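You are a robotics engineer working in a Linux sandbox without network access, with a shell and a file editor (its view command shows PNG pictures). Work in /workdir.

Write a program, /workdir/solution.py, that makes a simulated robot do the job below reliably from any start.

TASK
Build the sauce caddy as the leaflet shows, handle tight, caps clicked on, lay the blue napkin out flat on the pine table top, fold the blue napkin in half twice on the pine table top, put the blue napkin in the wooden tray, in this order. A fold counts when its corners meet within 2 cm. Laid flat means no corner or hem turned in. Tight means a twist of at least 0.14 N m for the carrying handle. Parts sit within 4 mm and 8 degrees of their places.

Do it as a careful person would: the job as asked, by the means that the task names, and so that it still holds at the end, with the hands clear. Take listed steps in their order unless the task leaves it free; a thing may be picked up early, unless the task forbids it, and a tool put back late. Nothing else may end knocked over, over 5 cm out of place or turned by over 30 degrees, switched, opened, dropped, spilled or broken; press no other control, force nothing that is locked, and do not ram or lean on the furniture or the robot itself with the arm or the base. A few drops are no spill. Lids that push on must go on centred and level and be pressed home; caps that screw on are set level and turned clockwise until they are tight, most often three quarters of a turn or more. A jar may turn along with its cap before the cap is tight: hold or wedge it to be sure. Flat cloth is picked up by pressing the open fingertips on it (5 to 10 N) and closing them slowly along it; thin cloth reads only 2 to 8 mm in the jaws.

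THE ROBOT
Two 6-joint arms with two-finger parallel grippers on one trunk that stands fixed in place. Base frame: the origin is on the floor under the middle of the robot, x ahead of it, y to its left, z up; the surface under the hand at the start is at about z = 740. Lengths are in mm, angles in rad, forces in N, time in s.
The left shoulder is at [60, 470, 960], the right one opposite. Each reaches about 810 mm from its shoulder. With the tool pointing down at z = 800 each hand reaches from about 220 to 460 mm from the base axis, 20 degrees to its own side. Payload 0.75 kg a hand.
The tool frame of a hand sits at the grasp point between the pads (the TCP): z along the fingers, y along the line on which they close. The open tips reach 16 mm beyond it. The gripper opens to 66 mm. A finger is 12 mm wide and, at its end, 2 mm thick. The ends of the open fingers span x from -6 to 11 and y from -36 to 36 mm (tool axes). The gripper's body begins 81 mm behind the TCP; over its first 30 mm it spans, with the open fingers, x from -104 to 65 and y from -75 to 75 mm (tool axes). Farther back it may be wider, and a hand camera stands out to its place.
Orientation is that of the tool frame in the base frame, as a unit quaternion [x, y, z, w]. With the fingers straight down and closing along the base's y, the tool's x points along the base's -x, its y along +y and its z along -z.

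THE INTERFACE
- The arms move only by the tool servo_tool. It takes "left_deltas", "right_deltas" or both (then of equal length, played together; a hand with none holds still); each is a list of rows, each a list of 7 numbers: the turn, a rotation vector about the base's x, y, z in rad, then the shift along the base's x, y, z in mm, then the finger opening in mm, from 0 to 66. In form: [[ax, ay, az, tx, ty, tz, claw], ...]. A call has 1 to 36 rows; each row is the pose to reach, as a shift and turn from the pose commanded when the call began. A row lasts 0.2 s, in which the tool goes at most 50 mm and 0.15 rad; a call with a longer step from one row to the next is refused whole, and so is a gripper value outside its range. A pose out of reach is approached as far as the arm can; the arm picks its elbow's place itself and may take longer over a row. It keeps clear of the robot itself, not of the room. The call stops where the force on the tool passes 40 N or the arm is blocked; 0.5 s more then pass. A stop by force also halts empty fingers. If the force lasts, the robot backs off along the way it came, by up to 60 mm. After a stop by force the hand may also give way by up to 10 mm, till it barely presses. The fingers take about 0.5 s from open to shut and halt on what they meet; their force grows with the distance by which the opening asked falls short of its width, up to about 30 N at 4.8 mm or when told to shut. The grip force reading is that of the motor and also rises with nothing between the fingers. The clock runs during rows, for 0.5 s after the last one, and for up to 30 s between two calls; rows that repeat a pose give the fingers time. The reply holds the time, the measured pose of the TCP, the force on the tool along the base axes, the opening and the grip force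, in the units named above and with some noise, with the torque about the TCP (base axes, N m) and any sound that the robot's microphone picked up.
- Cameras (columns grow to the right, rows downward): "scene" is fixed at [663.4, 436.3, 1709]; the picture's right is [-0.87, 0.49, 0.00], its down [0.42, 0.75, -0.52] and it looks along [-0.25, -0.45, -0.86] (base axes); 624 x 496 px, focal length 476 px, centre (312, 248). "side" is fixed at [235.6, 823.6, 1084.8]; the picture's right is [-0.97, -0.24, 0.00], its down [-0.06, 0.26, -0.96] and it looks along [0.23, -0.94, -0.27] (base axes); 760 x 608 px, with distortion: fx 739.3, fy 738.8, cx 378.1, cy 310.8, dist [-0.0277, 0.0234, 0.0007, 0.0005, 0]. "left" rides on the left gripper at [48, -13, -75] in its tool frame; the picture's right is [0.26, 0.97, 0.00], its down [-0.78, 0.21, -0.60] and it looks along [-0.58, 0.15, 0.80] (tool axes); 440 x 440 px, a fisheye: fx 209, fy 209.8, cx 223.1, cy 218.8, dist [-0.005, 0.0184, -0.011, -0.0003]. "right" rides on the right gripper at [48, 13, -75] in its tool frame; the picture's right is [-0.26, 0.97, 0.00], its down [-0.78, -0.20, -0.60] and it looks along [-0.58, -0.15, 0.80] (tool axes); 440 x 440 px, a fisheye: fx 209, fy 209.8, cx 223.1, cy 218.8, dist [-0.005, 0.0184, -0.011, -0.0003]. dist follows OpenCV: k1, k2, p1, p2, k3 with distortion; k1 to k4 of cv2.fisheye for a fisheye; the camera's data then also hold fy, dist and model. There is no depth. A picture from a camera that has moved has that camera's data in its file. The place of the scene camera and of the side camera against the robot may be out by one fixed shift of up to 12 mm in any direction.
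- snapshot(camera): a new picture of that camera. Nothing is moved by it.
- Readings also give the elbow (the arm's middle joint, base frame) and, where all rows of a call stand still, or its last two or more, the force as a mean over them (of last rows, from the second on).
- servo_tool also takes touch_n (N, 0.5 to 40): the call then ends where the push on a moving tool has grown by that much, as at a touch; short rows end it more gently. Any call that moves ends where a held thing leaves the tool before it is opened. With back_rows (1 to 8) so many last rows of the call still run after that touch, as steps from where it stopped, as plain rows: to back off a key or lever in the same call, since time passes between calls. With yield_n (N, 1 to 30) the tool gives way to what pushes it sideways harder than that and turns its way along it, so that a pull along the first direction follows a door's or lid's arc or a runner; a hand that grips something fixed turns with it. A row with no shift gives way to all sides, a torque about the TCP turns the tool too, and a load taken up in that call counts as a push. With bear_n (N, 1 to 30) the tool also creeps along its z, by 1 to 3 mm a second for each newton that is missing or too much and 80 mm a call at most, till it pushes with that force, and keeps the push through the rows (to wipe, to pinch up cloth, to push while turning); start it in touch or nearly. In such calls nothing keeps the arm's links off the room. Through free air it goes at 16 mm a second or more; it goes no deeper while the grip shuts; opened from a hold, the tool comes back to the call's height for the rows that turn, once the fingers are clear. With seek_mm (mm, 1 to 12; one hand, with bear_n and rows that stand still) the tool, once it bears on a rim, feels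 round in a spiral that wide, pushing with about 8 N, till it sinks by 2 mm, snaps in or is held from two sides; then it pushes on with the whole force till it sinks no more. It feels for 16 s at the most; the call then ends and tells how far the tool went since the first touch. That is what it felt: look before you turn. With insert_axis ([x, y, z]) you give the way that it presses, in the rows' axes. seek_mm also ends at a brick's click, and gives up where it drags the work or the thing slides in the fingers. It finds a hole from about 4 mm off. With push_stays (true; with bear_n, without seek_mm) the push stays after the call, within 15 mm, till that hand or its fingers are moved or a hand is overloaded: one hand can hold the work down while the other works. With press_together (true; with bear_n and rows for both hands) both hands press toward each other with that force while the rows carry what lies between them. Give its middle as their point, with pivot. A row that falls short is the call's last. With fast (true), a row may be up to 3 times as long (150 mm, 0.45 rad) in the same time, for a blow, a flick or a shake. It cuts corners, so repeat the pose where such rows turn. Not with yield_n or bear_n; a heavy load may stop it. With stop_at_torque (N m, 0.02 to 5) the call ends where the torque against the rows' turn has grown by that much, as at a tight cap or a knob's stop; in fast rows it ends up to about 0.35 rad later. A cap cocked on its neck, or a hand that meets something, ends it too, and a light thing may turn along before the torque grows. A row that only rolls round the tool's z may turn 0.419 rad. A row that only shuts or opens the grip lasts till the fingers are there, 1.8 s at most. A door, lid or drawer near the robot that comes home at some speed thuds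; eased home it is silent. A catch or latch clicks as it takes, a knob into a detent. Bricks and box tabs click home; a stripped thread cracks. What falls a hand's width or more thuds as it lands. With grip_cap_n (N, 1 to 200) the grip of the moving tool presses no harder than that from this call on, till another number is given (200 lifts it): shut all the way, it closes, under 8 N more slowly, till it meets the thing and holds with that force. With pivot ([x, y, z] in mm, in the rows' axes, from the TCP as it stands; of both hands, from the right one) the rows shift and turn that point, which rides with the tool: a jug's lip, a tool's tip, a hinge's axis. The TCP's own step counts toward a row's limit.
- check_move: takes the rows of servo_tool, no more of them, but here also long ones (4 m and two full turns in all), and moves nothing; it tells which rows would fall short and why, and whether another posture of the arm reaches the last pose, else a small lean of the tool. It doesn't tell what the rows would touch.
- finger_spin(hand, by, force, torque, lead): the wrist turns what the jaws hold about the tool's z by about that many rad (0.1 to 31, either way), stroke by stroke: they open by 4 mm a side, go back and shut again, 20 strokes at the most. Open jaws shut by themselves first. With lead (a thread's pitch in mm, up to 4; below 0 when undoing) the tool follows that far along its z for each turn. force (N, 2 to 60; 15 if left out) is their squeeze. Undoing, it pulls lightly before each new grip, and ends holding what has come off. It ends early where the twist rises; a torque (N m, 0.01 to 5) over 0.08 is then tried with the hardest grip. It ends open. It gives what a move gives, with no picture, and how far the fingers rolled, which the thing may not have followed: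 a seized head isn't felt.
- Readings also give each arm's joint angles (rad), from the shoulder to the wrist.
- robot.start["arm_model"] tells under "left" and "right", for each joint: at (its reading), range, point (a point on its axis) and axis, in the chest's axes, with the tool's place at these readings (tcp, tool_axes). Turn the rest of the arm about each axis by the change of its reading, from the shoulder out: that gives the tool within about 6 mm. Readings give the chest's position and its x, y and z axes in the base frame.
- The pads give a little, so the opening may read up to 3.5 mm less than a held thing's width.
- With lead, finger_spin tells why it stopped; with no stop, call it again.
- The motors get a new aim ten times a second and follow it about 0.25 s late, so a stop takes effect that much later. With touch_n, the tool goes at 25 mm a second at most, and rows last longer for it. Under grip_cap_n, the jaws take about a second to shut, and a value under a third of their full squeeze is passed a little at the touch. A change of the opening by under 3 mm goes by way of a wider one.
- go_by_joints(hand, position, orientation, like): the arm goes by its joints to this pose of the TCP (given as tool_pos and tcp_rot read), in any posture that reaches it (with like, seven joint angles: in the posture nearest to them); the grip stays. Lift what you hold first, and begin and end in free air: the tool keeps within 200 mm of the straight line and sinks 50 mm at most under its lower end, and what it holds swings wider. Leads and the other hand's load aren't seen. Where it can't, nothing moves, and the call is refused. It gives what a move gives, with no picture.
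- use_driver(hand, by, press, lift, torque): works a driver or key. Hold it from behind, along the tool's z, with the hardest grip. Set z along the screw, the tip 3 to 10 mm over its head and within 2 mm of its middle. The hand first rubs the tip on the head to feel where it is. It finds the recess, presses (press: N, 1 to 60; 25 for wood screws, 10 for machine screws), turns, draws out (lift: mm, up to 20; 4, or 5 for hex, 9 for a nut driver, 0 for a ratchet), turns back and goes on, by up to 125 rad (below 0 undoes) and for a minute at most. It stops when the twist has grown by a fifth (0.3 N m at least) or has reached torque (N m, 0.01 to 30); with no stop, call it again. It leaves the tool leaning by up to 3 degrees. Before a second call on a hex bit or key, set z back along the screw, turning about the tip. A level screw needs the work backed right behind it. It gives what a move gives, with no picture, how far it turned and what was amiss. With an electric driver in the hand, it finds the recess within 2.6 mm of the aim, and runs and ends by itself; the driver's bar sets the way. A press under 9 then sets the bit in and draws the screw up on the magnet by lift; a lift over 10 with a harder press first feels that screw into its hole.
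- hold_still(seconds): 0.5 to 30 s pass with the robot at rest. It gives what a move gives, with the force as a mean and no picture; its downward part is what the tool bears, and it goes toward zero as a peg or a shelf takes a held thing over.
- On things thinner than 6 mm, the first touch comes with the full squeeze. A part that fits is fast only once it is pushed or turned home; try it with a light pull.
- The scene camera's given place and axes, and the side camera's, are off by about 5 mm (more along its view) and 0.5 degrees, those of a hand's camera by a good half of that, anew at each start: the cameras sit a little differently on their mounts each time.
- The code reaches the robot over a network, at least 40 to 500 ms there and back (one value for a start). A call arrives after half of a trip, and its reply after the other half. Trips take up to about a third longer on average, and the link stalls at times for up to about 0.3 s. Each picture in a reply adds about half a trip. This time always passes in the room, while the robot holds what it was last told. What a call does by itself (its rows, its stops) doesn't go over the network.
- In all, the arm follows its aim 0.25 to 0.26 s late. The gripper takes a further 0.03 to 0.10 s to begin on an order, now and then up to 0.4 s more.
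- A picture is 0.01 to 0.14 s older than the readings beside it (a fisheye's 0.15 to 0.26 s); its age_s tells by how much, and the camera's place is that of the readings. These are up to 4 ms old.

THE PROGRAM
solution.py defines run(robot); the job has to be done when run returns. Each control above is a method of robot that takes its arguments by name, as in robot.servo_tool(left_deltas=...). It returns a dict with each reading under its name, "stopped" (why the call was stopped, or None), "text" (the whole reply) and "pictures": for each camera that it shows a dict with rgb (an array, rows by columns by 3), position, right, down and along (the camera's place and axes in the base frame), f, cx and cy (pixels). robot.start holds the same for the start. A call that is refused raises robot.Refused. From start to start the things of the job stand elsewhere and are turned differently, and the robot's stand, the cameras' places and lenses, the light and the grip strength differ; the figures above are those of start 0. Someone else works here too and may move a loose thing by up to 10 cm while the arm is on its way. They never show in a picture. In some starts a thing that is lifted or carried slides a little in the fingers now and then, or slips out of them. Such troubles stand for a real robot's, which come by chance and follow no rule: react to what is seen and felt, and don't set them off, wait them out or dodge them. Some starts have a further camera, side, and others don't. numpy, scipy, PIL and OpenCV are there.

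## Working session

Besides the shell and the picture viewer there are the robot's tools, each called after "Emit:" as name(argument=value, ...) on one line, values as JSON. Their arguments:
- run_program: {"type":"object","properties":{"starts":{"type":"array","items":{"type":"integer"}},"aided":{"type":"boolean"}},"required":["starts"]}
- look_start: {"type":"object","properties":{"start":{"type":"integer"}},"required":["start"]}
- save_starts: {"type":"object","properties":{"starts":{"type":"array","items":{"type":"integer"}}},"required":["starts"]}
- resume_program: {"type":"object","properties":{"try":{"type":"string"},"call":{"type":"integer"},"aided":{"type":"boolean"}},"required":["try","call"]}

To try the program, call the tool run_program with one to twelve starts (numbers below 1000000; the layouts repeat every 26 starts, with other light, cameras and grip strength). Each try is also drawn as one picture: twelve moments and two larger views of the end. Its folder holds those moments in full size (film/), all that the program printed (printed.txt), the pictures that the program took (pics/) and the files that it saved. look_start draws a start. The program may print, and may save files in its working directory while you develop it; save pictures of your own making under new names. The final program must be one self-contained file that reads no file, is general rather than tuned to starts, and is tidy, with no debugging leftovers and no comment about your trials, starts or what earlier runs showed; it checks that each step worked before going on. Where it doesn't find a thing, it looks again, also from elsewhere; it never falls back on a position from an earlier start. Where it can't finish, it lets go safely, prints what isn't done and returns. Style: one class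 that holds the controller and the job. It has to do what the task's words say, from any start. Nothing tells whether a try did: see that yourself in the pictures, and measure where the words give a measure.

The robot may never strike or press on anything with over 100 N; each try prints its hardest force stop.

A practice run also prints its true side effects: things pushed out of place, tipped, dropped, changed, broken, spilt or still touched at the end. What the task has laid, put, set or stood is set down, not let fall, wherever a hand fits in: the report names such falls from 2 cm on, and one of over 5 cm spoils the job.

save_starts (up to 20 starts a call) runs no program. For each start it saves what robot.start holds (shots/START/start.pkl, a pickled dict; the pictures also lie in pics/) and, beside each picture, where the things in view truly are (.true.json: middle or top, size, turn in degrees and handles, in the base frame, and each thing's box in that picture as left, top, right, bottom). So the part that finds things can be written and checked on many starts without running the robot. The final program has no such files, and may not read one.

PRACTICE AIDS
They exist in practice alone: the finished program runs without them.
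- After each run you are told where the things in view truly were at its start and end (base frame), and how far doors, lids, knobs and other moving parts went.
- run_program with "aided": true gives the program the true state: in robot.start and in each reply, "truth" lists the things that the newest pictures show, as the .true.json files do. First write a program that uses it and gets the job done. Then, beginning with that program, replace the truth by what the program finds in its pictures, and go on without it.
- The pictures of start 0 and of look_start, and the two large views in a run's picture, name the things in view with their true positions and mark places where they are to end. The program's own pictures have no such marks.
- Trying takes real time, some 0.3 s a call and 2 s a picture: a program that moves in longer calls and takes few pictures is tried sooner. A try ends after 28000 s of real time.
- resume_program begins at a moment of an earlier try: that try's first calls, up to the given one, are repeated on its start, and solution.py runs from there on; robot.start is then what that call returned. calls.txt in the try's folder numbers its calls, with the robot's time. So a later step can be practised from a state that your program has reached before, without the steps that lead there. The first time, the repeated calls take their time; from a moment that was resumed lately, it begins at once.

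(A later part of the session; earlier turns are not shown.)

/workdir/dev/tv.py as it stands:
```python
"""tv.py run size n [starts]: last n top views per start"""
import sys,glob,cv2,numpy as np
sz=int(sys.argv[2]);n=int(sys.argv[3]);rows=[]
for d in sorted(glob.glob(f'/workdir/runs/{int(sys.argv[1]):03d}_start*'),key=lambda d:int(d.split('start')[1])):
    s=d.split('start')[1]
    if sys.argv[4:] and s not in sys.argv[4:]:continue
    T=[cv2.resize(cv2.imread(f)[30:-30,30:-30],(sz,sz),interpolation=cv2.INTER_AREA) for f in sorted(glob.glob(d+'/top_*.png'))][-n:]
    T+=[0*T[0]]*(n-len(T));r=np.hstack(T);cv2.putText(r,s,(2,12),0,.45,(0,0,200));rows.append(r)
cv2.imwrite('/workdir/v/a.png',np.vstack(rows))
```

Emit:
run_program(starts=[8,34,60,86,112,138,164,190,216,242,268,294], aided=true)

```text
start 8: the program ran to its end; ended at 667 s after 314 calls; force stops 0; side effects: none; picture: runs/080_start8/film.png
truly, at the start (base frame, mm): sauce caddy middle [387.0, 189.0, 760.0], turned 14.0 degrees; red squeeze bottle middle [521.0, 262.0, 787.0], turned -5.0 degrees; yellow squeeze bottle middle [565.0, 385.0, 787.0], turned -21.0 degrees; green squeeze bottle middle [473.0, 333.0, 787.0], turned -176.0 degrees; salt shaker middle [587.0, -340.0, 778.0], turned 22.0 degrees; carrying handle middle [523.0, -261.0, 811.0], turned -173.0 degrees; red nozzle cap middle [544.0, 456.0, 756.0], turned 23.0 degrees; yellow nozzle cap middle [427.0, 426.0, 756.0], turned -20.0 degrees; green nozzle cap middle [573.0, -16.0, 756.0], turned -116.0 degrees; blue napkin middle [447.0, -52.0, 761.0], its own corners [[450.0, -18.0, 741.0], [419.0, -131.0, 742.0], [411.0, -1.0, 741.0], [507.0, 41.0, 740.0]], 19% lying open; pine table top top [590.0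, 0.0, 740.0], turned 90.0 degrees; tray top [377.0, -354.0, 745.0], turned -91.0 degrees; wooden tray middle [377.0, -354.0, 751.0], turned -91.0 degrees
truly, at the end (base frame, mm): sauce caddy middle [365.0, 272.0, 760.0], turned 14.0 degrees; red squeeze bottle middle [521.0, 262.0, 787.0], turned -5.0 degrees; yellow squeeze bottle middle [565.0, 385.0, 787.0], turned -21.0 degrees; green squeeze bottle middle [473.0, 333.0, 787.0], turned -176.0 degrees; salt shaker middle [587.0, -340.0, 778.0], turned 22.0 degrees; carrying handle middle [430.0, -625.0, 811.0], turned 140.0 degrees; red nozzle cap middle [544.0, 456.0, 756.0], turned 23.0 degrees; yellow nozzle cap middle [427.0, 426.0, 756.0], turned -20.0 degrees; green nozzle cap middle [555.0, -627.0, 756.0], turned -99.0 degrees; blue napkin middle [458.0, 25.0, 744.0], its own corners [[559.0, -118.0, 748.0], [338.0, -58.0, 741.0], [329.0, 79.0, 746.0], [558.0, 96.0, 741.0]], 72% lying open; pine table top top [590.0, 0.0, 740.0], turned 90.0 degrees; tray top [377.0, -354.0, 745.0], turned -91.0 degrees; wooden tray middle [377.0, -354.0, 751.0], turned -91.0 degrees; leaflet middle [765.0, 45.0, 873.0], turned -82.0 degrees
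KeyError: 'time'

start 34: the program ran to its end; ended at 722 s after 351 calls; force stops 1, the hardest at 40 N; side effects: none; picture: runs/080_start34/film.png
truly, at the start (base frame, mm): sauce caddy middle [387.0, 189.0, 760.0], turned 14.0 degrees; red squeeze bottle middle [521.0, 262.0, 787.0], turned -5.0 degrees; yellow squeeze bottle middle [565.0, 385.0, 787.0], turned -21.0 degrees; green squeeze bottle middle [473.0, 333.0, 787.0], turned -176.0 degrees; salt shaker middle [587.0, -340.0, 778.0], turned 22.0 degrees; carrying handle middle [523.0, -261.0, 811.0], turned -173.0 degrees; red nozzle cap middle [544.0, 456.0, 756.0], turned 23.0 degrees; yellow nozzle cap middle [427.0, 426.0, 756.0], turned -20.0 degrees; green nozzle cap middle [573.0, -16.0, 756.0], turned -116.0 degrees; blue napkin middle [447.0, -52.0, 761.0], its own corners [[450.0, -18.0, 741.0], [419.0, -131.0, 742.0], [411.0, -1.0, 741.0], [507.0, 41.0, 740.0]], 19% lying open; pine table top top [590.0, 0.0, 740.0], turned 90.0 degrees; tray top [377.0, -354.0, 745.0], turned -91.0 degrees; wooden tray middle [377.0, -354.0, 751.0], turned -91.0 degrees; leaflet middle [765.0, 45.0, 873.0], turned -82.0 degrees
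truly, at the end (base frame, mm): sauce caddy middle [363.0, 275.0, 760.0], turned 13.0 degrees; red squeeze bottle middle [521.0, 262.0, 787.0], turned -5.0 degrees; yellow squeeze bottle middle [565.0, 385.0, 787.0], turned -21.0 degrees; green squeeze bottle middle [473.0, 333.0, 787.0], turned -176.0 degrees; salt shaker middle [587.0, -340.0, 778.0], turned 22.0 degrees; carrying handle middle [429.0, -625.0, 811.0], turned 140.0 degrees; red nozzle cap middle [544.0, 456.0, 756.0], turned 23.0 degrees; yellow nozzle cap middle [427.0, 426.0, 756.0], turned -20.0 degrees; green nozzle cap middle [557.0, -627.0, 756.0], turned -99.0 degrees; blue napkin middle [346.0, -365.0, 759.0], its own corners [[268.0, -311.0, 766.0], [273.0, -332.0, 770.0], [459.0, -290.0, 760.0], [299.0, -305.0, 748.0]], 23% lying open; pine table top top [590.0, 0.0, 740.0], turned 90.0 degrees; tray top [377.0, -354.0, 745.0], turned -91.0 degrees; wooden tray middle [377.0, -354.0, 751.0], turned -91.0 degrees

start 60: the program ran to its end; ended at 652 s after 307 calls; force stops 0; side effects: none; picture: runs/080_start60/film.png
truly, at the start (base frame, mm): sauce caddy middle [387.0, 189.0, 760.0], turned 14.0 degrees; red squeeze bottle middle [521.0, 262.0, 787.0], turned -5.0 degrees; yellow squeeze bottle middle [565.0, 385.0, 787.0], turned -21.0 degrees; green squeeze bottle middle [473.0, 333.0, 787.0], turned -176.0 degrees; salt shaker middle [587.0, -340.0, 778.0], turned 22.0 degrees; carrying handle middle [523.0, -261.0, 811.0], turned -173.0 degrees; red nozzle cap middle [544.0, 456.0, 756.0], turned 23.0 degrees; yellow nozzle cap middle [427.0, 426.0, 756.0], turned -20.0 degrees; green nozzle cap middle [573.0, -16.0, 756.0], turned -116.0 degrees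; blue napkin middle [447.0, -52.0, 761.0], its own corners [[450.0, -18.0, 741.0], [419.0, -131.0, 742.0], [411.0, -1.0, 741.0], [507.0, 41.0, 740.0]], 19% lying open; pine table top top [590.0, 0.0, 740.0], turned 90.0 degrees; tray top [377.0, -354.0, 745.0], turned -91.0 degrees; wooden tray middle [377.0, -354.0, 751.0], turned -91.0 degrees
truly, at the end (base frame, mm): sauce caddy middle [367.0, 274.0, 760.0], turned 14.0 degrees; red squeeze bottle middle [521.0, 262.0, 787.0], turned -5.0 degrees; yellow squeeze bottle middle [565.0, 385.0, 787.0], turned -21.0 degrees; green squeeze bottle middle [473.0, 333.0, 787.0], turned -176.0 degrees; salt shaker middle [587.0, -340.0, 778.0], turned 22.0 degrees; carrying handle middle [429.0, -625.0, 811.0], turned 140.0 degrees; red nozzle cap middle [544.0, 456.0, 756.0], turned 23.0 degrees; yellow nozzle cap middle [427.0, 426.0, 756.0], turned -20.0 degrees; green nozzle cap middle [556.0, -628.0, 756.0], turned -100.0 degrees; blue napkin middle [388.0, -362.0, 756.0], its own corners [[441.0, -285.0, 764.0], [314.0, -445.0, 762.0], [476.0, -288.0, 754.0], [442.0, -281.0, 756.0]], 28% lying open; pine table top top [590.0, 0.0, 740.0], turned 90.0 degrees; tray top [377.0, -354.0, 745.0], turned -91.0 degrees; wooden tray middle [377.0, -354.0, 751.0], turned -91.0 degrees

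start 86: the program ran to its end; ended at 742 s after 335 calls; force stops 0; side effects: none; picture: runs/080_start86/film.png
truly, at the start (base frame, mm): sauce caddy middle [387.0, 189.0, 760.0], turned 14.0 degrees; red squeeze bottle middle [521.0, 262.0, 787.0], turned -5.0 degrees; yellow squeeze bottle middle [565.0, 385.0, 787.0], turned -21.0 degrees; green squeeze bottle middle [473.0, 333.0, 787.0], turned -176.0 degrees; salt shaker middle [587.0, -340.0, 778.0], turned 22.0 degrees; carrying handle middle [523.0, -261.0, 811.0], turned -173.0 degrees; red nozzle cap middle [544.0, 456.0, 756.0], turned 23.0 degrees; yellow nozzle cap middle [427.0, 426.0, 756.0], turned -20.0 degrees; green nozzle cap middle [573.0, -16.0, 756.0], turned -116.0 degrees; blue napkin middle [447.0, -52.0, 761.0], its own corners [[450.0, -18.0, 741.0], [419.0, -131.0, 742.0], [411.0, -1.0, 741.0], [507.0, 41.0, 740.0]], 19% lying open; pine table top top [590.0, 0.0, 740.0], turned 90.0 degrees; tray top [377.0, -354.0, 745.0], turned -91.0 degrees; wooden tray middle [377.0, -354.0, 751.0], turned -91.0 degrees
truly, at the end (base frame, mm): sauce caddy middle [364.0, 279.0, 760.0], turned 13.0 degrees; red squeeze bottle middle [521.0, 262.0, 787.0], turned -5.0 degrees; yellow squeeze bottle middle [565.0, 385.0, 787.0], turned -21.0 degrees; green squeeze bottle middle [473.0, 333.0, 787.0], turned -176.0 degrees; salt shaker middle [587.0, -340.0, 778.0], turned 22.0 degrees; carrying handle middle [429.0, -625.0, 811.0], turned 141.0 degrees; red nozzle cap middle [544.0, 456.0, 756.0], turned 23.0 degrees; yellow nozzle cap middle [427.0, 426.0, 756.0], turned -20.0 degrees; green nozzle cap middle [557.0, -627.0, 756.0], turned -99.0 degrees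; blue napkin middle [366.0, -360.0, 758.0], its own corners [[241.0, -351.0, 761.0], [302.0, -343.0, 746.0], [434.0, -285.0, 760.0], [469.0, -273.0, 749.0]], 34% lying open; pine table top top [590.0, 0.0, 740.0], turned 90.0 degrees; tray top [377.0, -354.0, 745.0], turned -91.0 degrees; wooden tray middle [377.0, -354.0, 751.0], turned -91.0 degrees

start 112: the program ran to its end; ended at 761 s after 346 calls; force stops 0; side effects: none; picture: runs/080_start112/film.png
truly, at the start (base frame, mm): sauce caddy middle [387.0, 189.0, 760.0], turned 14.0 degrees; red squeeze bottle middle [521.0, 262.0, 787.0], turned -5.0 degrees; yellow squeeze bottle middle [565.0, 385.0, 787.0], turned -21.0 degrees; green squeeze bottle middle [473.0, 333.0, 787.0], turned -176.0 degrees; salt shaker middle [587.0, -340.0, 778.0], turned 22.0 degrees; carrying handle middle [523.0, -261.0, 811.0], turned -173.0 degrees; red nozzle cap middle [544.0, 456.0, 756.0], turned 23.0 degrees; yellow nozzle cap middle [427.0, 426.0, 756.0], turned -20.0 degrees; green nozzle cap middle [573.0, -16.0, 756.0], turned -116.0 degrees; blue napkin middle [447.0, -52.0, 761.0], its own corners [[450.0, -18.0, 741.0], [419.0, -131.0, 742.0], [411.0, -1.0, 741.0], [507.0, 41.0, 740.0]], 19% lying open; pine table top top [590.0, 0.0, 740.0], turned 90.0 degrees; tray top [377.0, -354.0, 745.0], turned -91.0 degrees; wooden tray middle [377.0, -354.0, 751.0], turned -91.0 degrees
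truly, at the end (base frame, mm): sauce caddy middle [365.0, 275.0, 760.0], turned 13.0 degrees; red squeeze bottle middle [521.0, 262.0, 787.0], turned -5.0 degrees; yellow squeeze bottle middle [565.0, 385.0, 787.0], turned -21.0 degrees; green squeeze bottle middle [473.0, 333.0, 787.0], turned -176.0 degrees; salt shaker middle [587.0, -340.0, 778.0], turned 22.0 degrees; carrying handle middle [430.0, -625.0, 811.0], turned 141.0 degrees; red nozzle cap middle [544.0, 456.0, 756.0], turned 23.0 degrees; yellow nozzle cap middle [427.0, 426.0, 756.0], turned -20.0 degrees; green nozzle cap middle [556.0, -628.0, 756.0], turned -100.0 degrees; blue napkin middle [409.0, -330.0, 756.0], its own corners [[459.0, -261.0, 750.0], [450.0, -285.0, 751.0], [466.0, -276.0, 760.0], [448.0, -273.0, 747.0]], 21% lying open; pine table top top [590.0, 0.0, 740.0], turned 90.0 degrees; tray top [377.0, -354.0, 745.0], turned -91.0 degrees; wooden tray middle [377.0, -354.0, 751.0], turned -91.0 degrees

start 138: the program ran to its end; ended at 591 s after 288 calls; force stops 0; side effects: none; picture: runs/080_start138/film.png
truly, at the start (base frame, mm): sauce caddy middle [387.0, 189.0, 760.0], turned 14.0 degrees; red squeeze bottle middle [521.0, 262.0, 787.0], turned -5.0 degrees; yellow squeeze bottle middle [565.0, 385.0, 787.0], turned -21.0 degrees; green squeeze bottle middle [473.0, 333.0, 787.0], turned -176.0 degrees; salt shaker middle [587.0, -340.0, 778.0], turned 22.0 degrees; carrying handle middle [523.0, -261.0, 811.0], turned -173.0 degrees; red nozzle cap middle [544.0, 456.0, 756.0], turned 23.0 degrees; yellow nozzle cap middle [427.0, 426.0, 756.0], turned -20.0 degrees; green nozzle cap middle [573.0, -16.0, 756.0], turned -116.0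 degrees; blue napkin middle [447.0, -52.0, 761.0], its own corners [[450.0, -18.0, 741.0], [419.0, -131.0, 742.0], [411.0, -1.0, 741.0], [507.0, 41.0, 740.0]], 19% lying open; pine table top top [590.0, 0.0, 740.0], turned 90.0 degrees; tray top [377.0, -354.0, 745.0], turned -91.0 degrees; wooden tray middle [377.0, -354.0, 751.0], turned -91.0 degrees
truly, at the end (base frame, mm): sauce caddy middle [366.0, 273.0, 760.0], turned 13.0 degrees; red squeeze bottle middle [521.0, 262.0, 787.0], turned -5.0 degrees; yellow squeeze bottle middle [565.0, 385.0, 787.0], turned -21.0 degrees; green squeeze bottle middle [473.0, 333.0, 787.0], turned -176.0 degrees; salt shaker middle [587.0, -340.0, 778.0], turned 22.0 degrees; carrying handle middle [427.0, -625.0, 811.0], turned 140.0 degrees; red nozzle cap middle [544.0, 456.0, 756.0], turned 23.0 degrees; yellow nozzle cap middle [427.0, 426.0, 756.0], turned -20.0 degrees; green nozzle cap middle [555.0, -627.0, 756.0], turned -99.0 degrees; blue napkin middle [382.0, -368.0, 757.0], its own corners [[434.0, -274.0, 756.0], [283.0, -428.0, 755.0], [454.0, -293.0, 780.0], [440.0, -286.0, 770.0]], 28% lying open; pine table top top [590.0, 0.0, 740.0], turned 90.0 degrees; tray top [377.0, -354.0, 745.0], turned -91.0 degrees; wooden tray middle [377.0, -354.0, 751.0], turned -91.0 degrees

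start 164: the program ran to its end; ended at 565 s after 289 calls; force stops 0; side effects: none; picture: runs/080_start164/film.png
truly, at the start (base frame, mm): sauce caddy middle [387.0, 189.0, 760.0], turned 14.0 degrees; red squeeze bottle middle [521.0, 262.0, 787.0], turned -5.0 degrees; yellow squeeze bottle middle [565.0, 385.0, 787.0], turned -21.0 degrees; green squeeze bottle middle [473.0, 333.0, 787.0], turned -176.0 degrees; salt shaker middle [587.0, -340.0, 778.0], turned 22.0 degrees; carrying handle middle [523.0, -261.0, 811.0], turned -173.0 degrees; red nozzle cap middle [544.0, 456.0, 756.0], turned 23.0 degrees; yellow nozzle cap middle [427.0, 426.0, 756.0], turned -20.0 degrees; green nozzle cap middle [573.0, -16.0, 756.0], turned -116.0 degrees; blue napkin middle [447.0, -52.0, 761.0], its own corners [[450.0, -18.0, 741.0], [419.0, -131.0, 742.0], [411.0, -1.0, 741.0], [507.0, 41.0, 740.0]], 19% lying open; pine table top top [590.0, 0.0, 740.0], turned 90.0 degrees; tray top [377.0, -354.0, 745.0], turned -91.0 degrees; wooden tray middle [377.0, -354.0, 751.0], turned -91.0 degrees
truly, at the end (base frame, mm): sauce caddy middle [365.0, 273.0, 760.0], turned 14.0 degrees; red squeeze bottle middle [521.0, 262.0, 787.0], turned -5.0 degrees; yellow squeeze bottle middle [565.0, 385.0, 787.0], turned -21.0 degrees; green squeeze bottle middle [473.0, 333.0, 787.0], turned -176.0 degrees; salt shaker middle [587.0, -340.0, 778.0], turned 22.0 degrees; carrying handle middle [428.0, -625.0, 811.0], turned 140.0 degrees; red nozzle cap middle [544.0, 456.0, 756.0], turned 23.0 degrees; yellow nozzle cap middle [427.0, 426.0, 756.0], turned -20.0 degrees; green nozzle cap middle [555.0, -629.0, 756.0], turned -99.0 degrees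; blue napkin middle [360.0, -355.0, 758.0], its own corners [[440.0, -290.0, 754.0], [297.0, -342.0, 752.0], [440.0, -275.0, 746.0], [307.0, -321.0, 767.0]], 25% lying open; pine table top top [590.0, 0.0, 740.0], turned 90.0 degrees; tray top [377.0, -354.0, 745.0], turned -91.0 degrees; wooden tray middle [377.0, -354.0, 751.0], turned -91.0 degrees

start 190: the program ran to its end; ended at 820 s after 397 calls; force stops 0; side effects: none; picture: runs/080_start190/film.png
truly, at the start (base frame, mm): sauce caddy middle [387.0, 189.0, 760.0], turned 14.0 degrees; red squeeze bottle middle [521.0, 262.0, 787.0], turned -5.0 degrees; yellow squeeze bottle middle [565.0, 385.0, 787.0], turned -21.0 degrees; green squeeze bottle middle [473.0, 333.0, 787.0], turned -176.0 degrees; salt shaker middle [587.0, -340.0, 778.0], turned 22.0 degrees; carrying handle middle [523.0, -261.0, 811.0], turned -173.0 degrees; red nozzle cap middle [544.0, 456.0, 756.0], turned 23.0 degrees; yellow nozzle cap middle [427.0, 426.0, 756.0], turned -20.0 degrees; green nozzle cap middle [573.0, -16.0, 756.0], turned -116.0 degrees; blue napkin middle [447.0, -52.0, 761.0], its own corners [[450.0, -18.0, 741.0], [419.0, -131.0, 742.0], [411.0, -1.0, 741.0], [507.0, 41.0, 740.0]], 19% lying open; pine table top top [590.0, 0.0, 740.0], turned 90.0 degrees; tray top [377.0, -354.0, 745.0], turned -91.0 degrees; wooden tray middle [377.0, -354.0, 751.0], turned -91.0 degrees; leaflet middle [765.0, 45.0, 873.0], turned -82.0 degrees
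truly, at the end (base frame, mm): sauce caddy middle [365.0, 272.0, 760.0], turned 14.0 degrees; red squeeze bottle middle [521.0, 262.0, 787.0], turned -5.0 degrees; yellow squeeze bottle middle [565.0, 385.0, 787.0], turned -21.0 degrees; green squeeze bottle middle [473.0, 333.0, 787.0], turned -176.0 degrees; salt shaker middle [587.0, -340.0, 778.0], turned 22.0 degrees; carrying handle middle [427.0, -625.0, 811.0], turned 141.0 degrees; red nozzle cap middle [544.0, 456.0, 756.0], turned 23.0 degrees; yellow nozzle cap middle [427.0, 426.0, 756.0], turned -20.0 degrees; green nozzle cap middle [555.0, -628.0, 756.0], turned -99.0 degrees; blue napkin middle [423.0, -338.0, 752.0], its own corners [[491.0, -311.0, 751.0], [482.0, -292.0, 748.0], [492.0, -279.0, 746.0], [491.0, -308.0, 748.0]], 25% lying open; pine table top top [590.0, 0.0, 740.0], turned 90.0 degrees; tray top [384.0, -356.0, 745.0], turned -93.0 degrees; wooden tray middle [384.0, -356.0, 751.0], turned -93.0 degrees

start 216: the program ran to its end; ended at 634 s after 290 calls; force stops 0; side effects: none; picture: runs/080_start216/film.png
truly, at the start (base frame, mm): sauce caddy middle [387.0, 189.0, 760.0], turned 14.0 degrees; red squeeze bottle middle [521.0, 262.0, 787.0], turned -5.0 degrees; yellow squeeze bottle middle [565.0, 385.0, 787.0], turned -21.0 degrees; green squeeze bottle middle [473.0, 333.0, 787.0], turned -176.0 degrees; salt shaker middle [587.0, -340.0, 778.0], turned 22.0 degrees; carrying handle middle [523.0, -261.0, 811.0], turned -173.0 degrees; red nozzle cap middle [544.0, 456.0, 756.0], turned 23.0 degrees; yellow nozzle cap middle [427.0, 426.0, 756.0], turned -20.0 degrees; green nozzle cap middle [573.0, -16.0, 756.0], turned -116.0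 degrees; blue napkin middle [447.0, -52.0, 761.0], its own corners [[450.0, -18.0, 741.0], [419.0, -131.0, 742.0], [411.0, -1.0, 741.0], [507.0, 41.0, 740.0]], 19% lying open; pine table top top [590.0, 0.0, 740.0], turned 90.0 degrees; tray top [377.0, -354.0, 745.0], turned -91.0 degrees; wooden tray middle [377.0, -354.0, 751.0], turned -91.0 degrees
truly, at the end (base frame, mm): sauce caddy middle [368.0, 270.0, 760.0], turned 14.0 degrees; red squeeze bottle middle [521.0, 262.0, 787.0], turned -5.0 degrees; yellow squeeze bottle middle [565.0, 385.0, 787.0], turned -21.0 degrees; green squeeze bottle middle [473.0, 333.0, 787.0], turned -176.0 degrees; salt shaker middle [587.0, -340.0, 778.0], turned 22.0 degrees; carrying handle middle [427.0, -626.0, 811.0], turned 140.0 degrees; red nozzle cap middle [544.0, 456.0, 756.0], turned 23.0 degrees; yellow nozzle cap middle [427.0, 426.0, 756.0], turned -20.0 degrees; green nozzle cap middle [556.0, -628.0, 756.0], turned -100.0 degrees; blue napkin middle [373.0, -362.0, 757.0], its own corners [[272.0, -403.0, 746.0], [302.0, -385.0, 751.0], [469.0, -286.0, 747.0], [452.0, -277.0, 757.0]], 24% lying open; pine table top top [590.0, 0.0, 740.0], turned 90.0 degrees; tray top [377.0, -354.0, 745.0], turned -91.0 degrees; wooden tray middle [377.0, -354.0, 751.0], turned -91.0 degrees

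start 242: the program ran to its end; ended at 657 s after 269 calls; force stops 0; side effects: none; picture: runs/080_start242/film.png
truly, at the start (base frame, mm): sauce caddy middle [387.0, 189.0, 760.0], turned 14.0 degrees; red squeeze bottle middle [521.0, 262.0, 787.0], turned -5.0 degrees; yellow squeeze bottle middle [565.0, 385.0, 787.0], turned -21.0 degrees; green squeeze bottle middle [473.0, 333.0, 787.0], turned -176.0 degrees; salt shaker middle [587.0, -340.0, 778.0], turned 22.0 degrees; carrying handle middle [523.0, -261.0, 811.0], turned -173.0 degrees; red nozzle cap middle [544.0, 456.0, 756.0], turned 23.0 degrees; yellow nozzle cap middle [427.0, 426.0, 756.0], turned -20.0 degrees; green nozzle cap middle [573.0, -16.0, 756.0], turned -116.0 degrees; blue napkin middle [447.0, -52.0, 761.0], its own corners [[450.0, -18.0, 741.0], [419.0, -131.0, 742.0], [411.0, -1.0, 741.0], [507.0, 41.0, 740.0]], 19% lying open; pine table top top [590.0, 0.0, 740.0], turned 90.0 degrees; tray top [377.0, -354.0, 745.0], turned -91.0 degrees; wooden tray middle [377.0, -354.0, 751.0], turned -91.0 degrees
truly, at the end (base frame, mm): sauce caddy middle [364.0, 274.0, 760.0], turned 13.0 degrees; red squeeze bottle middle [521.0, 262.0, 787.0], turned -5.0 degrees; yellow squeeze bottle middle [565.0, 385.0, 787.0], turned -21.0 degrees; green squeeze bottle middle [473.0, 333.0, 787.0], turned -176.0 degrees; salt shaker middle [587.0, -340.0, 778.0], turned 22.0 degrees; carrying handle middle [434.0, -613.0, 811.0], turned 142.0 degrees; red nozzle cap middle [544.0, 456.0, 756.0], turned 23.0 degrees; yellow nozzle cap middle [427.0, 426.0, 756.0], turned -20.0 degrees; green nozzle cap middle [621.0, 36.0, 756.0], turned -101.0 degrees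; blue napkin middle [376.0, -361.0, 758.0], its own corners [[272.0, -430.0, 751.0], [331.0, -390.0, 746.0], [491.0, -310.0, 766.0], [452.0, -276.0, 760.0]], 27% lying open; pine table top top [590.0, 0.0, 740.0], turned 90.0 degrees; tray top [377.0, -354.0, 745.0], turned -91.0 degrees; wooden tray middle [377.0, -354.0, 751.0], turned -91.0 degrees
Trouble: the right arm does not get to where it is sent.

start 268: the program ran to its end; ended at 620 s after 291 calls; force stops 1, the hardest at 40 N; side effects: none; picture: runs/080_start268/film.png
truly, at the start (base frame, mm): sauce caddy middle [387.0, 189.0, 760.0], turned 14.0 degrees; red squeeze bottle middle [521.0, 262.0, 787.0], turned -5.0 degrees; yellow squeeze bottle middle [565.0, 385.0, 787.0], turned -21.0 degrees; green squeeze bottle middle [473.0, 333.0, 787.0], turned -176.0 degrees; salt shaker middle [587.0, -340.0, 778.0], turned 22.0 degrees; carrying handle middle [523.0, -261.0, 811.0], turned -173.0 degrees; red nozzle cap middle [544.0, 456.0, 756.0], turned 23.0 degrees; yellow nozzle cap middle [427.0, 426.0, 756.0], turned -20.0 degrees; green nozzle cap middle [573.0, -16.0, 756.0], turned -116.0 degrees; blue napkin middle [447.0, -52.0, 761.0], its own corners [[450.0, -18.0, 741.0], [419.0, -131.0, 742.0], [411.0, -1.0, 741.0], [507.0, 41.0, 740.0]], 19% lying open; pine table top top [590.0, 0.0, 740.0], turned 90.0 degrees; tray top [377.0, -354.0, 745.0], turned -91.0 degrees; wooden tray middle [377.0, -354.0, 751.0], turned -91.0 degrees
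truly, at the end (base frame, mm): sauce caddy middle [365.0, 273.0, 760.0], turned 14.0 degrees; red squeeze bottle middle [521.0, 262.0, 787.0], turned -5.0 degrees; yellow squeeze bottle middle [565.0, 385.0, 787.0], turned -21.0 degrees; green squeeze bottle middle [473.0, 333.0, 787.0], turned -176.0 degrees; salt shaker middle [587.0, -340.0, 778.0], turned 22.0 degrees; carrying handle middle [429.0, -625.0, 811.0], turned 140.0 degrees; yellow nozzle cap middle [427.0, 426.0, 756.0], turned -20.0 degrees; green nozzle cap middle [555.0, -626.0, 756.0], turned -100.0 degrees; blue napkin middle [410.0, -4.0, 742.0], its own corners [[554.0, -73.0, 742.0], [517.0, 121.0, 756.0], [269.0, 106.0, 741.0], [281.0, -95.0, 752.0]], 81% lying open; pine table top top [590.0, 0.0, 740.0], turned 90.0 degrees; tray top [377.0, -354.0, 745.0], turned -91.0 degrees; wooden tray middle [377.0, -354.0, 751.0], turned -91.0 degrees; leaflet middle [765.0, 45.0, 873.0], turned -82.0 degrees
KeyError: 'time'

start 294: the program ran to its end; ended at 638 s after 317 calls; force stops 0; side effects: none; picture: runs/080_start294/film.png
truly, at the start (base frame, mm): sauce caddy middle [387.0, 189.0, 760.0], turned 14.0 degrees; red squeeze bottle middle [521.0, 262.0, 787.0], turned -5.0 degrees; yellow squeeze bottle middle [565.0, 385.0, 787.0], turned -21.0 degrees; green squeeze bottle middle [473.0, 333.0, 787.0], turned -176.0 degrees; salt shaker middle [587.0, -340.0, 778.0], turned 22.0 degrees; carrying handle middle [523.0, -261.0, 811.0], turned -173.0 degrees; red nozzle cap middle [544.0, 456.0, 756.0], turned 23.0 degrees; yellow nozzle cap middle [427.0, 426.0, 756.0], turned -20.0 degrees; green nozzle cap middle [573.0, -16.0, 756.0], turned -116.0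 degrees; blue napkin middle [447.0, -52.0, 761.0], its own corners [[450.0, -18.0, 741.0], [419.0, -131.0, 742.0], [411.0, -1.0, 741.0], [507.0, 41.0, 740.0]], 19% lying open; pine table top top [590.0, 0.0, 740.0], turned 90.0 degrees; tray top [377.0, -354.0, 745.0], turned -91.0 degrees; wooden tray middle [377.0, -354.0, 751.0], turned -91.0 degrees
truly, at the end (base frame, mm): sauce caddy middle [369.0, 275.0, 760.0], turned 13.0 degrees; red squeeze bottle middle [521.0, 262.0, 787.0], turned -5.0 degrees; yellow squeeze bottle middle [565.0, 385.0, 787.0], turned -21.0 degrees; green squeeze bottle middle [473.0, 333.0, 787.0], turned -176.0 degrees; salt shaker middle [587.0, -340.0, 778.0], turned 22.0 degrees; carrying handle middle [428.0, -625.0, 811.0], turned 140.0 degrees; red nozzle cap middle [544.0, 456.0, 756.0], turned 23.0 degrees; yellow nozzle cap middle [427.0, 426.0, 756.0], turned -20.0 degrees; green nozzle cap middle [555.0, -626.0, 756.0], turned -97.0 degrees; blue napkin middle [397.0, -7.0, 745.0], its own corners [[324.0, -53.0, 741.0], [344.0, -70.0, 748.0], [351.0, -97.0, 741.0], [298.0, -34.0, 741.0]], 29% lying open; pine table top top [590.0, 0.0, 740.0], turned 90.0 degrees; tray top [377.0, -354.0, 745.0], turned -91.0 degrees; wooden tray middle [377.0, -354.0, 751.0], turned -91.0 degrees
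```

```bash
cd /workdir/dev; python3 fs.py 80; grep -h "LENGTH\|Error" ../runs/080_*/log.txt | cut -c1-150; python3 tv.py 80 190 7
```

```text
== 34
  flat z[0,6,-2,6] s[280,283,282,288]
  fold_across B @231 down [[26,6,0],[25,4,-3]] off [[-3,-10,23],[11,10,-2]] smoothed [[-19,-15,8],[9,8,-1]] fl12
  fold_along B @280 swivelled [26,12] view [26,12] landed [24,12] shut [24,12] hung [30,13] down [27,20]/33 off [26,18]/35 view [26,18] fl12
  tray @326 held [24,8]/30 hung [264,17] over [282,23] down [158,22]/186 laid [161,22]/192 tray [161,22]
== 60
  flat z[0,0,2,0] s[289,289,281,289]
  fold_across A @165 down [[25,0,15],[18,-3,3]] off [[10,-8,10],[15,0,-3]] smoothed [[9,-3,1],[15,8,-3]] fl16
  fold_along A @234 swivelled [9,18] view [9,17] landed [9,18] shut [10,20] hung [24,18] down [29,30]/39 off [27,29]/39 view [27,29] fl17
  tray @282 held [34,9]/34 hung [38,234] over [36,231] down [36,194]/201 laid [35,204]/226 tray [35,204]
== 86
  flat z[1,12,2,0] s[292,279,289,288]
  fold_across B @214 down [[13,4,9],[21,-3,14]] off [[7,6,5],[5,7,11]] smoothed [[5,6,5],[3,4,8]] fl7
  fold_along B @262 swivelled [9,14] view [9,10] landed [8,10] shut [7,11] hung [56,64] down [59,70]/83 off [56,70]/82 view [56,70] fl46
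  tray @310 held [43,60]/71 hung [84,103] over [262,245] down [211,140]/211 laid [241,145]/241 tray [241,145]
== 112
  flat z[1,0,0,0] s[288,255,270,287]
  fold_across A @215 down [[35,-8,4],[1,-24,8]] off [[12,-9,1],[-23,-22,8]] smoothed [[13,-7,1],[-30,-25,2]] fl8
  fold_along A @264 swivelled [14,36] view [14,37] landed [14,38] shut [14,38] hung [16,33] down [15,35]/35 off [15,35]/35 view [15,35] fl10
  tray @311 held [9,4]/19 hung [11,4] over [12,4] down [12,4]/22 laid [13,16]/27 tray [13,16] smoothed [17,20] tray [17,20]
== 138
  flat z[0,0,0,0] s[288,272,274,276]
  fold_across B @168 down [[32,0,17],[39,0,1]] off [[19,-10,12],[38,0,1]] smoothed [[5,-12,8],[34,2,-6]] fl10
  fold_along B @216 swivelled [15,35] view [17,37] landed [23,37] shut [20,41] hung [41,40] down [30,54]/58 off [30,53]/58 view [30,53] fl15
  tray @263 held [23,35]/59 hung [23,233] over [22,232] down [22,207]/219 laid [19,216]/219 tray [19,216]
== 164
  flat z[3,2,0,0] s[284,285,290,290]
  fold_across A @170 down [[12,9,13],[17,3,7]] off [[-4,5,11],[5,8,9]] smoothed [[-3,2,6],[3,7,11]] fl10
  fold_along A @217 swivelled [8,13] view [7,13] landed [7,13] shut [8,13] hung [14,17] down [6,90]/90 off [5,91]/91 view [5,91] fl18
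  tray @264 held [19,67]/74 hung [26,251] over [138,251] down [142,156]/158 laid [142,152]/158 tray [142,152]
== 190
  flat z[0,0,0,10] s[274,289,281,274]
  fold_across B @250 down [[12,7,-3],[27,-12,3]] off [[4,-2,0],[14,-4,3]] smoothed [[3,-3,0],[3,-5,5]] fl5
  fold_along B @313 swivelled [5,12] view [5,9] landed [5,10] shut [7,7] hung [15,16] down [18,20]/48 off [18,20]/43 view [18,20] fl30
  tray @362 held [17,15]/36 hung [17,16] over [19,16] down [20,15]/37 laid [15,18]/42 tray [15,18] smoothed [17,4] tray [17,4]
== 216
  flat z[0,0,3,7] s[288,288,286,282]
  fold_across A @159 down [[18,5,14],[28,9,0]] off [[6,-5,10],[22,11,-4]] smoothed [[4,-5,8],[17,9,-3]] fl7
  fold_along A @207 swivelled [11,20] view [11,20] landed [10,20] shut [10,19] hung [21,31] down [18,35]/48 off [20,34]/47 view [20,34] fl19
  tray @255 held [15,30]/31 hung [15,29] over [14,33] down [14,34]/204 laid [27,34]/227 tray [27,34] smoothed [22,35] tray [22,35]
== 242
  flat z[0,0,0,2] s[286,291,291,291]
  fold_across B @152 down [[14,11,9],[25,2,8]] off [[4,1,13],[14,1,5]] smoothed [[0,0,6],[3,-1,1]] fl7
  fold_along B @200 swivelled [6,4] view [6,4] landed [5,4] shut [9,4] hung [51,7] down [49,10]/53 off [48,11]/54 view [48,11] fl35
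  tray @244 held [52,12]/59 hung [57,14] over [59,62] down [55,71]/246 laid [52,71]/250 tray [52,71]
== 294
  flat z[0,0,0,5] s[288,286,292,288]
  fold_across B @201 down [[23,5,6],[15,5,4]] off [[13,4,1],[12,11,-1]] smoothed [[0,1,1],[12,11,0]] fl7
  fold_along B @260 swivelled [2,17] view [1,17] landed [1,19] shut [1,20] hung [64,39] down [82,26]/82 off [82,27]/82 view [82,27] fl46
  tray @307 tray [82,27]
238 t535 LENGTH [np.float64(255.0), np.float64(262.0)]
191 t397 LENGTH [np.float64(255.0), np.float64(248.0)]
193 t393 LENGTH [np.float64(282.0), np.float64(285.0)]
287 t607 LENGTH [np.float64(270.0), np.float64(254.0)]
182 t411 LENGTH [np.float64(264.0), np.float64(258.0)]
175 t432 LENGTH [np.float64(281.0), np.float64(267.0)]
KeyError: 'time'
235 t482 LENGTH [np.float64(268.0), np.float64(278.0)]
255 t524 LENGTH [np.float64(273.0), np.float64(249.0)]
207 t442 LENGTH [np.float64(261.0), np.float64(267.0)]
KeyError: 'time'
237 t522 LENGTH [np.float64(268.0), np.float64(268.0)]
```

View /workdir/v/a.png

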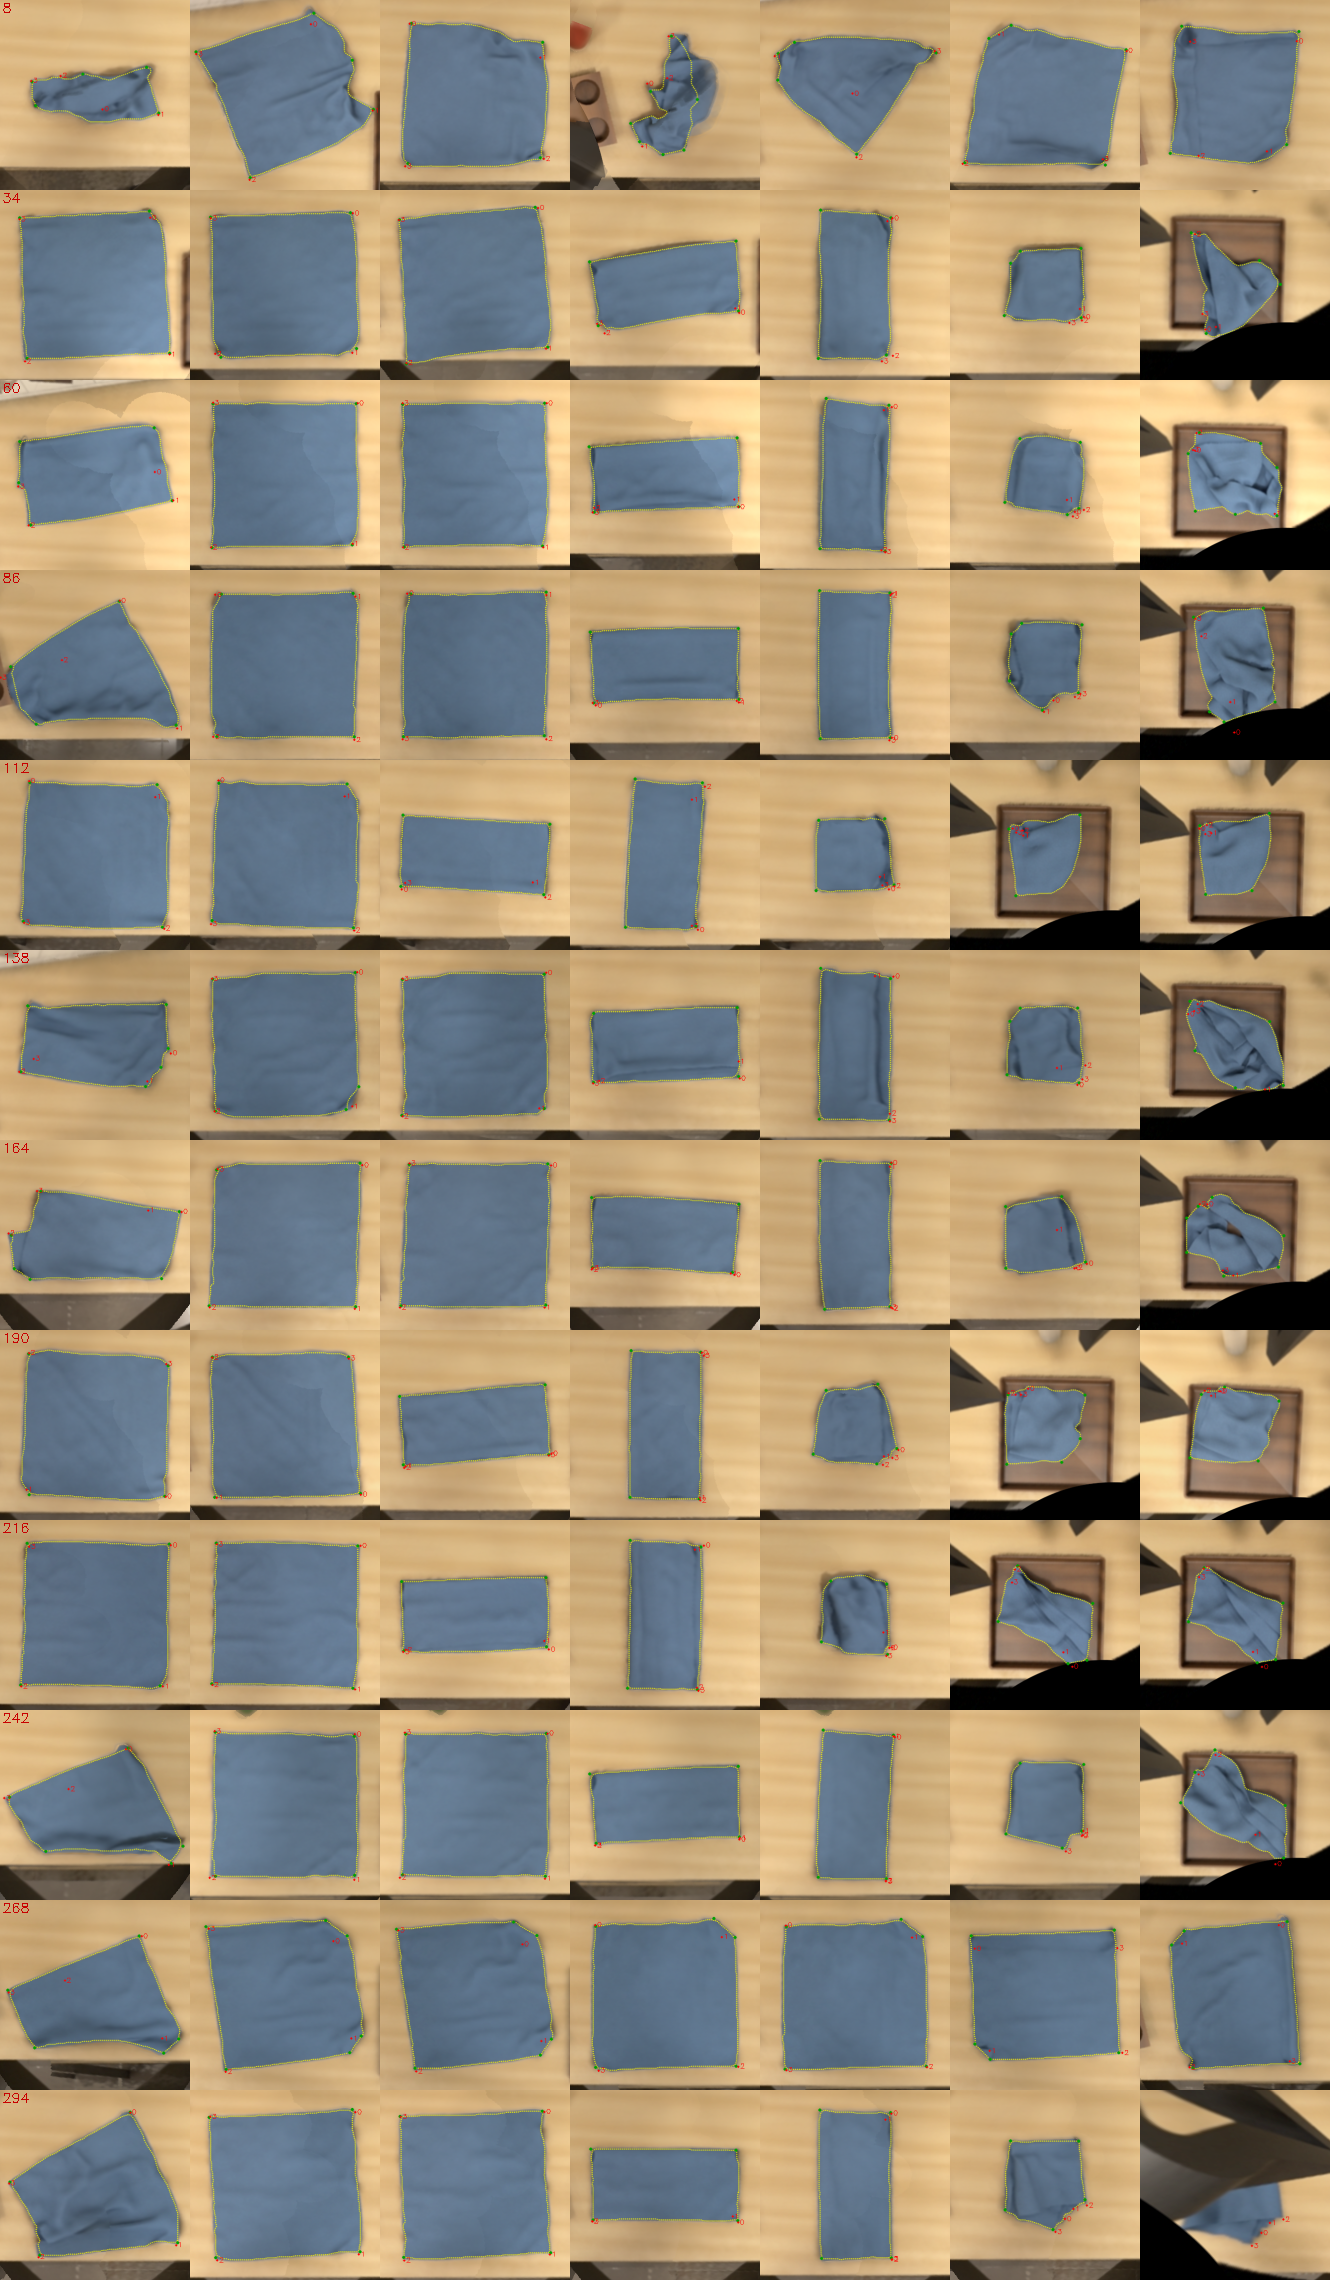

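```bash
cd /workdir/dev; for r in 057 058 059 060 061 062 063 064 065 066 067 068 069 070 071 072 073 074 075 076 078; do echo $r $(ls -d ../runs/${r}_* | wc -l) $(cat ../runs/${r}_*/log.txt | grep -o "HANG [a-z]*\|STEP [a-z_]*" | sort | uniq -c | awk '{printf "%s:%s ",$3,$1}'); done; sed -n '/def fold(/,/def swivel/p' src_bak7/85_napkin.py | head -90; sed -n '/def draw_into_tray/,/def fold_across/p' src_bak9/85_napkin.py
```

```text
057 1 down:2 held:1 hung:2 laid:1 off:2 rim:1 swivelled:1 tent:2 fold_across:1 fold_along:1 tray:1
058 12 down:23 held:29 mid:25 off:23 swivelled:13 taut:108 fold_across:13 fold_along:19
059 1 down:1 held:1 mid:1 off:1 open:1 taut:1 fold_across:1
060 1 held:1 taut:1 fold_across:1
061 1 down:1 held:1 mid:1 off:1 open:1 taut:1 fold_across:1
062 1 swivelled:1 fold_across:1 fold_along:1
063 1 held:10
064 1 back:4 half:2 held:2 off:2 swivelled:1 taut:2 fold_across:1 fold_along:1
065 1 back:2 half:1 held:1 off:1 taut:1 fold_along:1
066 1 held:3 taut:1
067 1 back:2 half:1 held:1 off:1 taut:1 fold_along:1
068 1 down:2 half:2 held:2 hover:2 off:2 swivelled:1 taut:2
069 1 off:2 on:2 wiped:2
070 1 off:2 on:2 wiped:2
071 1 down:1 half:1 held:1 hover:1 off:1 taut:1
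072 1 down:1 half:1 held:1 hover:1 off:1 taut:1
073 1 down:1 half:1 held:1 hover:1 off:1 taut:1
074 1 down:1 held:1 landed:1 off:1 taut:1
075 1 rocked:1
076 1 down:1 held:1 landed:1 off:1 taut:1
078 1 back:1 down:3 half:3 hung:2 laid:1 landed:2 off:2 over:1 shut:2 smoothed:1 swivelled:1 taut:2 fold_across:1 fold_along:1 tray:1
    def fold(self, corners, nips):
        """Lays the far corners on the near ones."""
        def ways(*stations):
            ends = {hand: inside(targets[hand], P['aim'], 0) for hand in HANDS}
            half = unit(ends['left'] - ends['right']) * self.span() / 2
            end = (ends['left'] + ends['right']) / 2
            return {hand: [(start + (end - start) * share + half * SIDE[hand] + UP * z, rots[hand])
                           for share, z in stations] for hand in HANDS}

        spots = {hand: fold_spot(corner_of(corners, FAR, LEFT * SIDE[hand]), *nips[hand]) for hand in HANDS}
        targets = {hand: corner_of(corners, -FAR, LEFT * SIDE[hand]) for hand in HANDS}
        if not self.take(spots):
            return False
        self.hang('held')
        start = at_height(self.fingertips('left') + self.fingertips('right'), 2 * TABLE) / 2
        rots = {hand: self.tool(hand)[1] for hand in HANDS}
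        first = ways(P['up'][0])
        rots = {hand: rot_y(-P['tilt']) @ rot_z(-SIDE[hand] * P['spin']) @ self.upright(hand) for hand in HANDS}
        if not self.lead({hand: first[hand] + way for hand, way in ways(*P['up'][1:]).items()}, .4, rest=2):
            return False
        self.tauten(P['pull'])
        views = [self.look_past_arms(name) for name in ('scene', *HANDS)]
        for target in targets.values():
            self.measure_corner(views, target)
        if not self.lead(ways(*P['over']), .35):
            return False
        self.hang('mid')
        if not (self.lead(ways(*P['down']), .35) and self.lead(ways((1, P['z'])), .3)):
            return False
        self.hang('down')
        for hand in HANDS:
            self.arms[hand].gap = P['open']
        self.stay(HANDS, 4)
        if P['wipe']:
            self.hang('open')
            self.lead({hand: [(self.fingertips(hand) + targets[hand].rot @ (a, targets[hand].side * b, z), rots[hand]) for a, b, z in P['wipe']] for hand in HANDS}, .3)
        self.lift(HANDS, 100, .4)
        self.hang('off')
        self.napkin = corners.mean(0) - FAR * NAPKIN / 4
        return True

    def swivel(self, corners):
    def draw_into_tray(self, corners):
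        """Takes the folded napkin by its back and draws it, low, over the tray's rim."""
        hand, tray, back = 'right', self.things['tray'], corner_of(corners, FAR, LEFT)
        self.find_tray()
        spots = {hand: nip_spot(inside(back, 0, HALVED / 2), -back.rot[:, 0], -back.rot[:, 0], P['lip'] / 2 - 2, P['lip'] + 16)}
        if not (self.hover(spots) and self.pinch(spots)):
            return False
        self.hang('held')
        start, rot = at_height(self.fingertips(hand), TABLE), back.rot.T @ self.upright(hand)
        entry = least_turned(tray.rot, rot_z(bearing(tray.pos - start)))
        rim = tray.pos - entry[:, 0] * 70
        curve = CubicHermiteSpline((0, 1), (start, rim), norm(rim - start) * np.array([back.rot, entry]) @ FAR)
        way = [(curve(t) + UP * 45, rot_z(bearing(curve(t, 1))) @ rot) for t in np.linspace(0, 1, 9)[1:]]
        if not self.lead({hand: way}, .4):
            return False
        self.hang('rim')
        way = [(tray.pos + entry @ (x, 0, z), entry @ rot) for x, z in ((0, 45), (55, 30), (65, 14))]
        if not self.lead({hand: way}, .3):
            return False
        self.release([hand], {hand: np.r_[0, 0, 0, -entry[:, 0] / 2]})
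        self.hang('laid')
        self.napkin = tray.pos
        return True

    def find_tray(self):
        """Measures the tray anew; gives the views of it."""
        tray = self.things['tray']
        for _ in range(3):
            if tray.pos is None:
                self.locate(tray)
            close = self.look_at(tray.pos, grid(tray.pos + UP * 270, 120, 120, 60))
            views = [self.look_past_arms('scene')] + close
            if self.recheck(views, tray):
                return views
            tray.pos = None
        raise RuntimeError('the tray is not to be found')

    def fold_across(self, corners):
```

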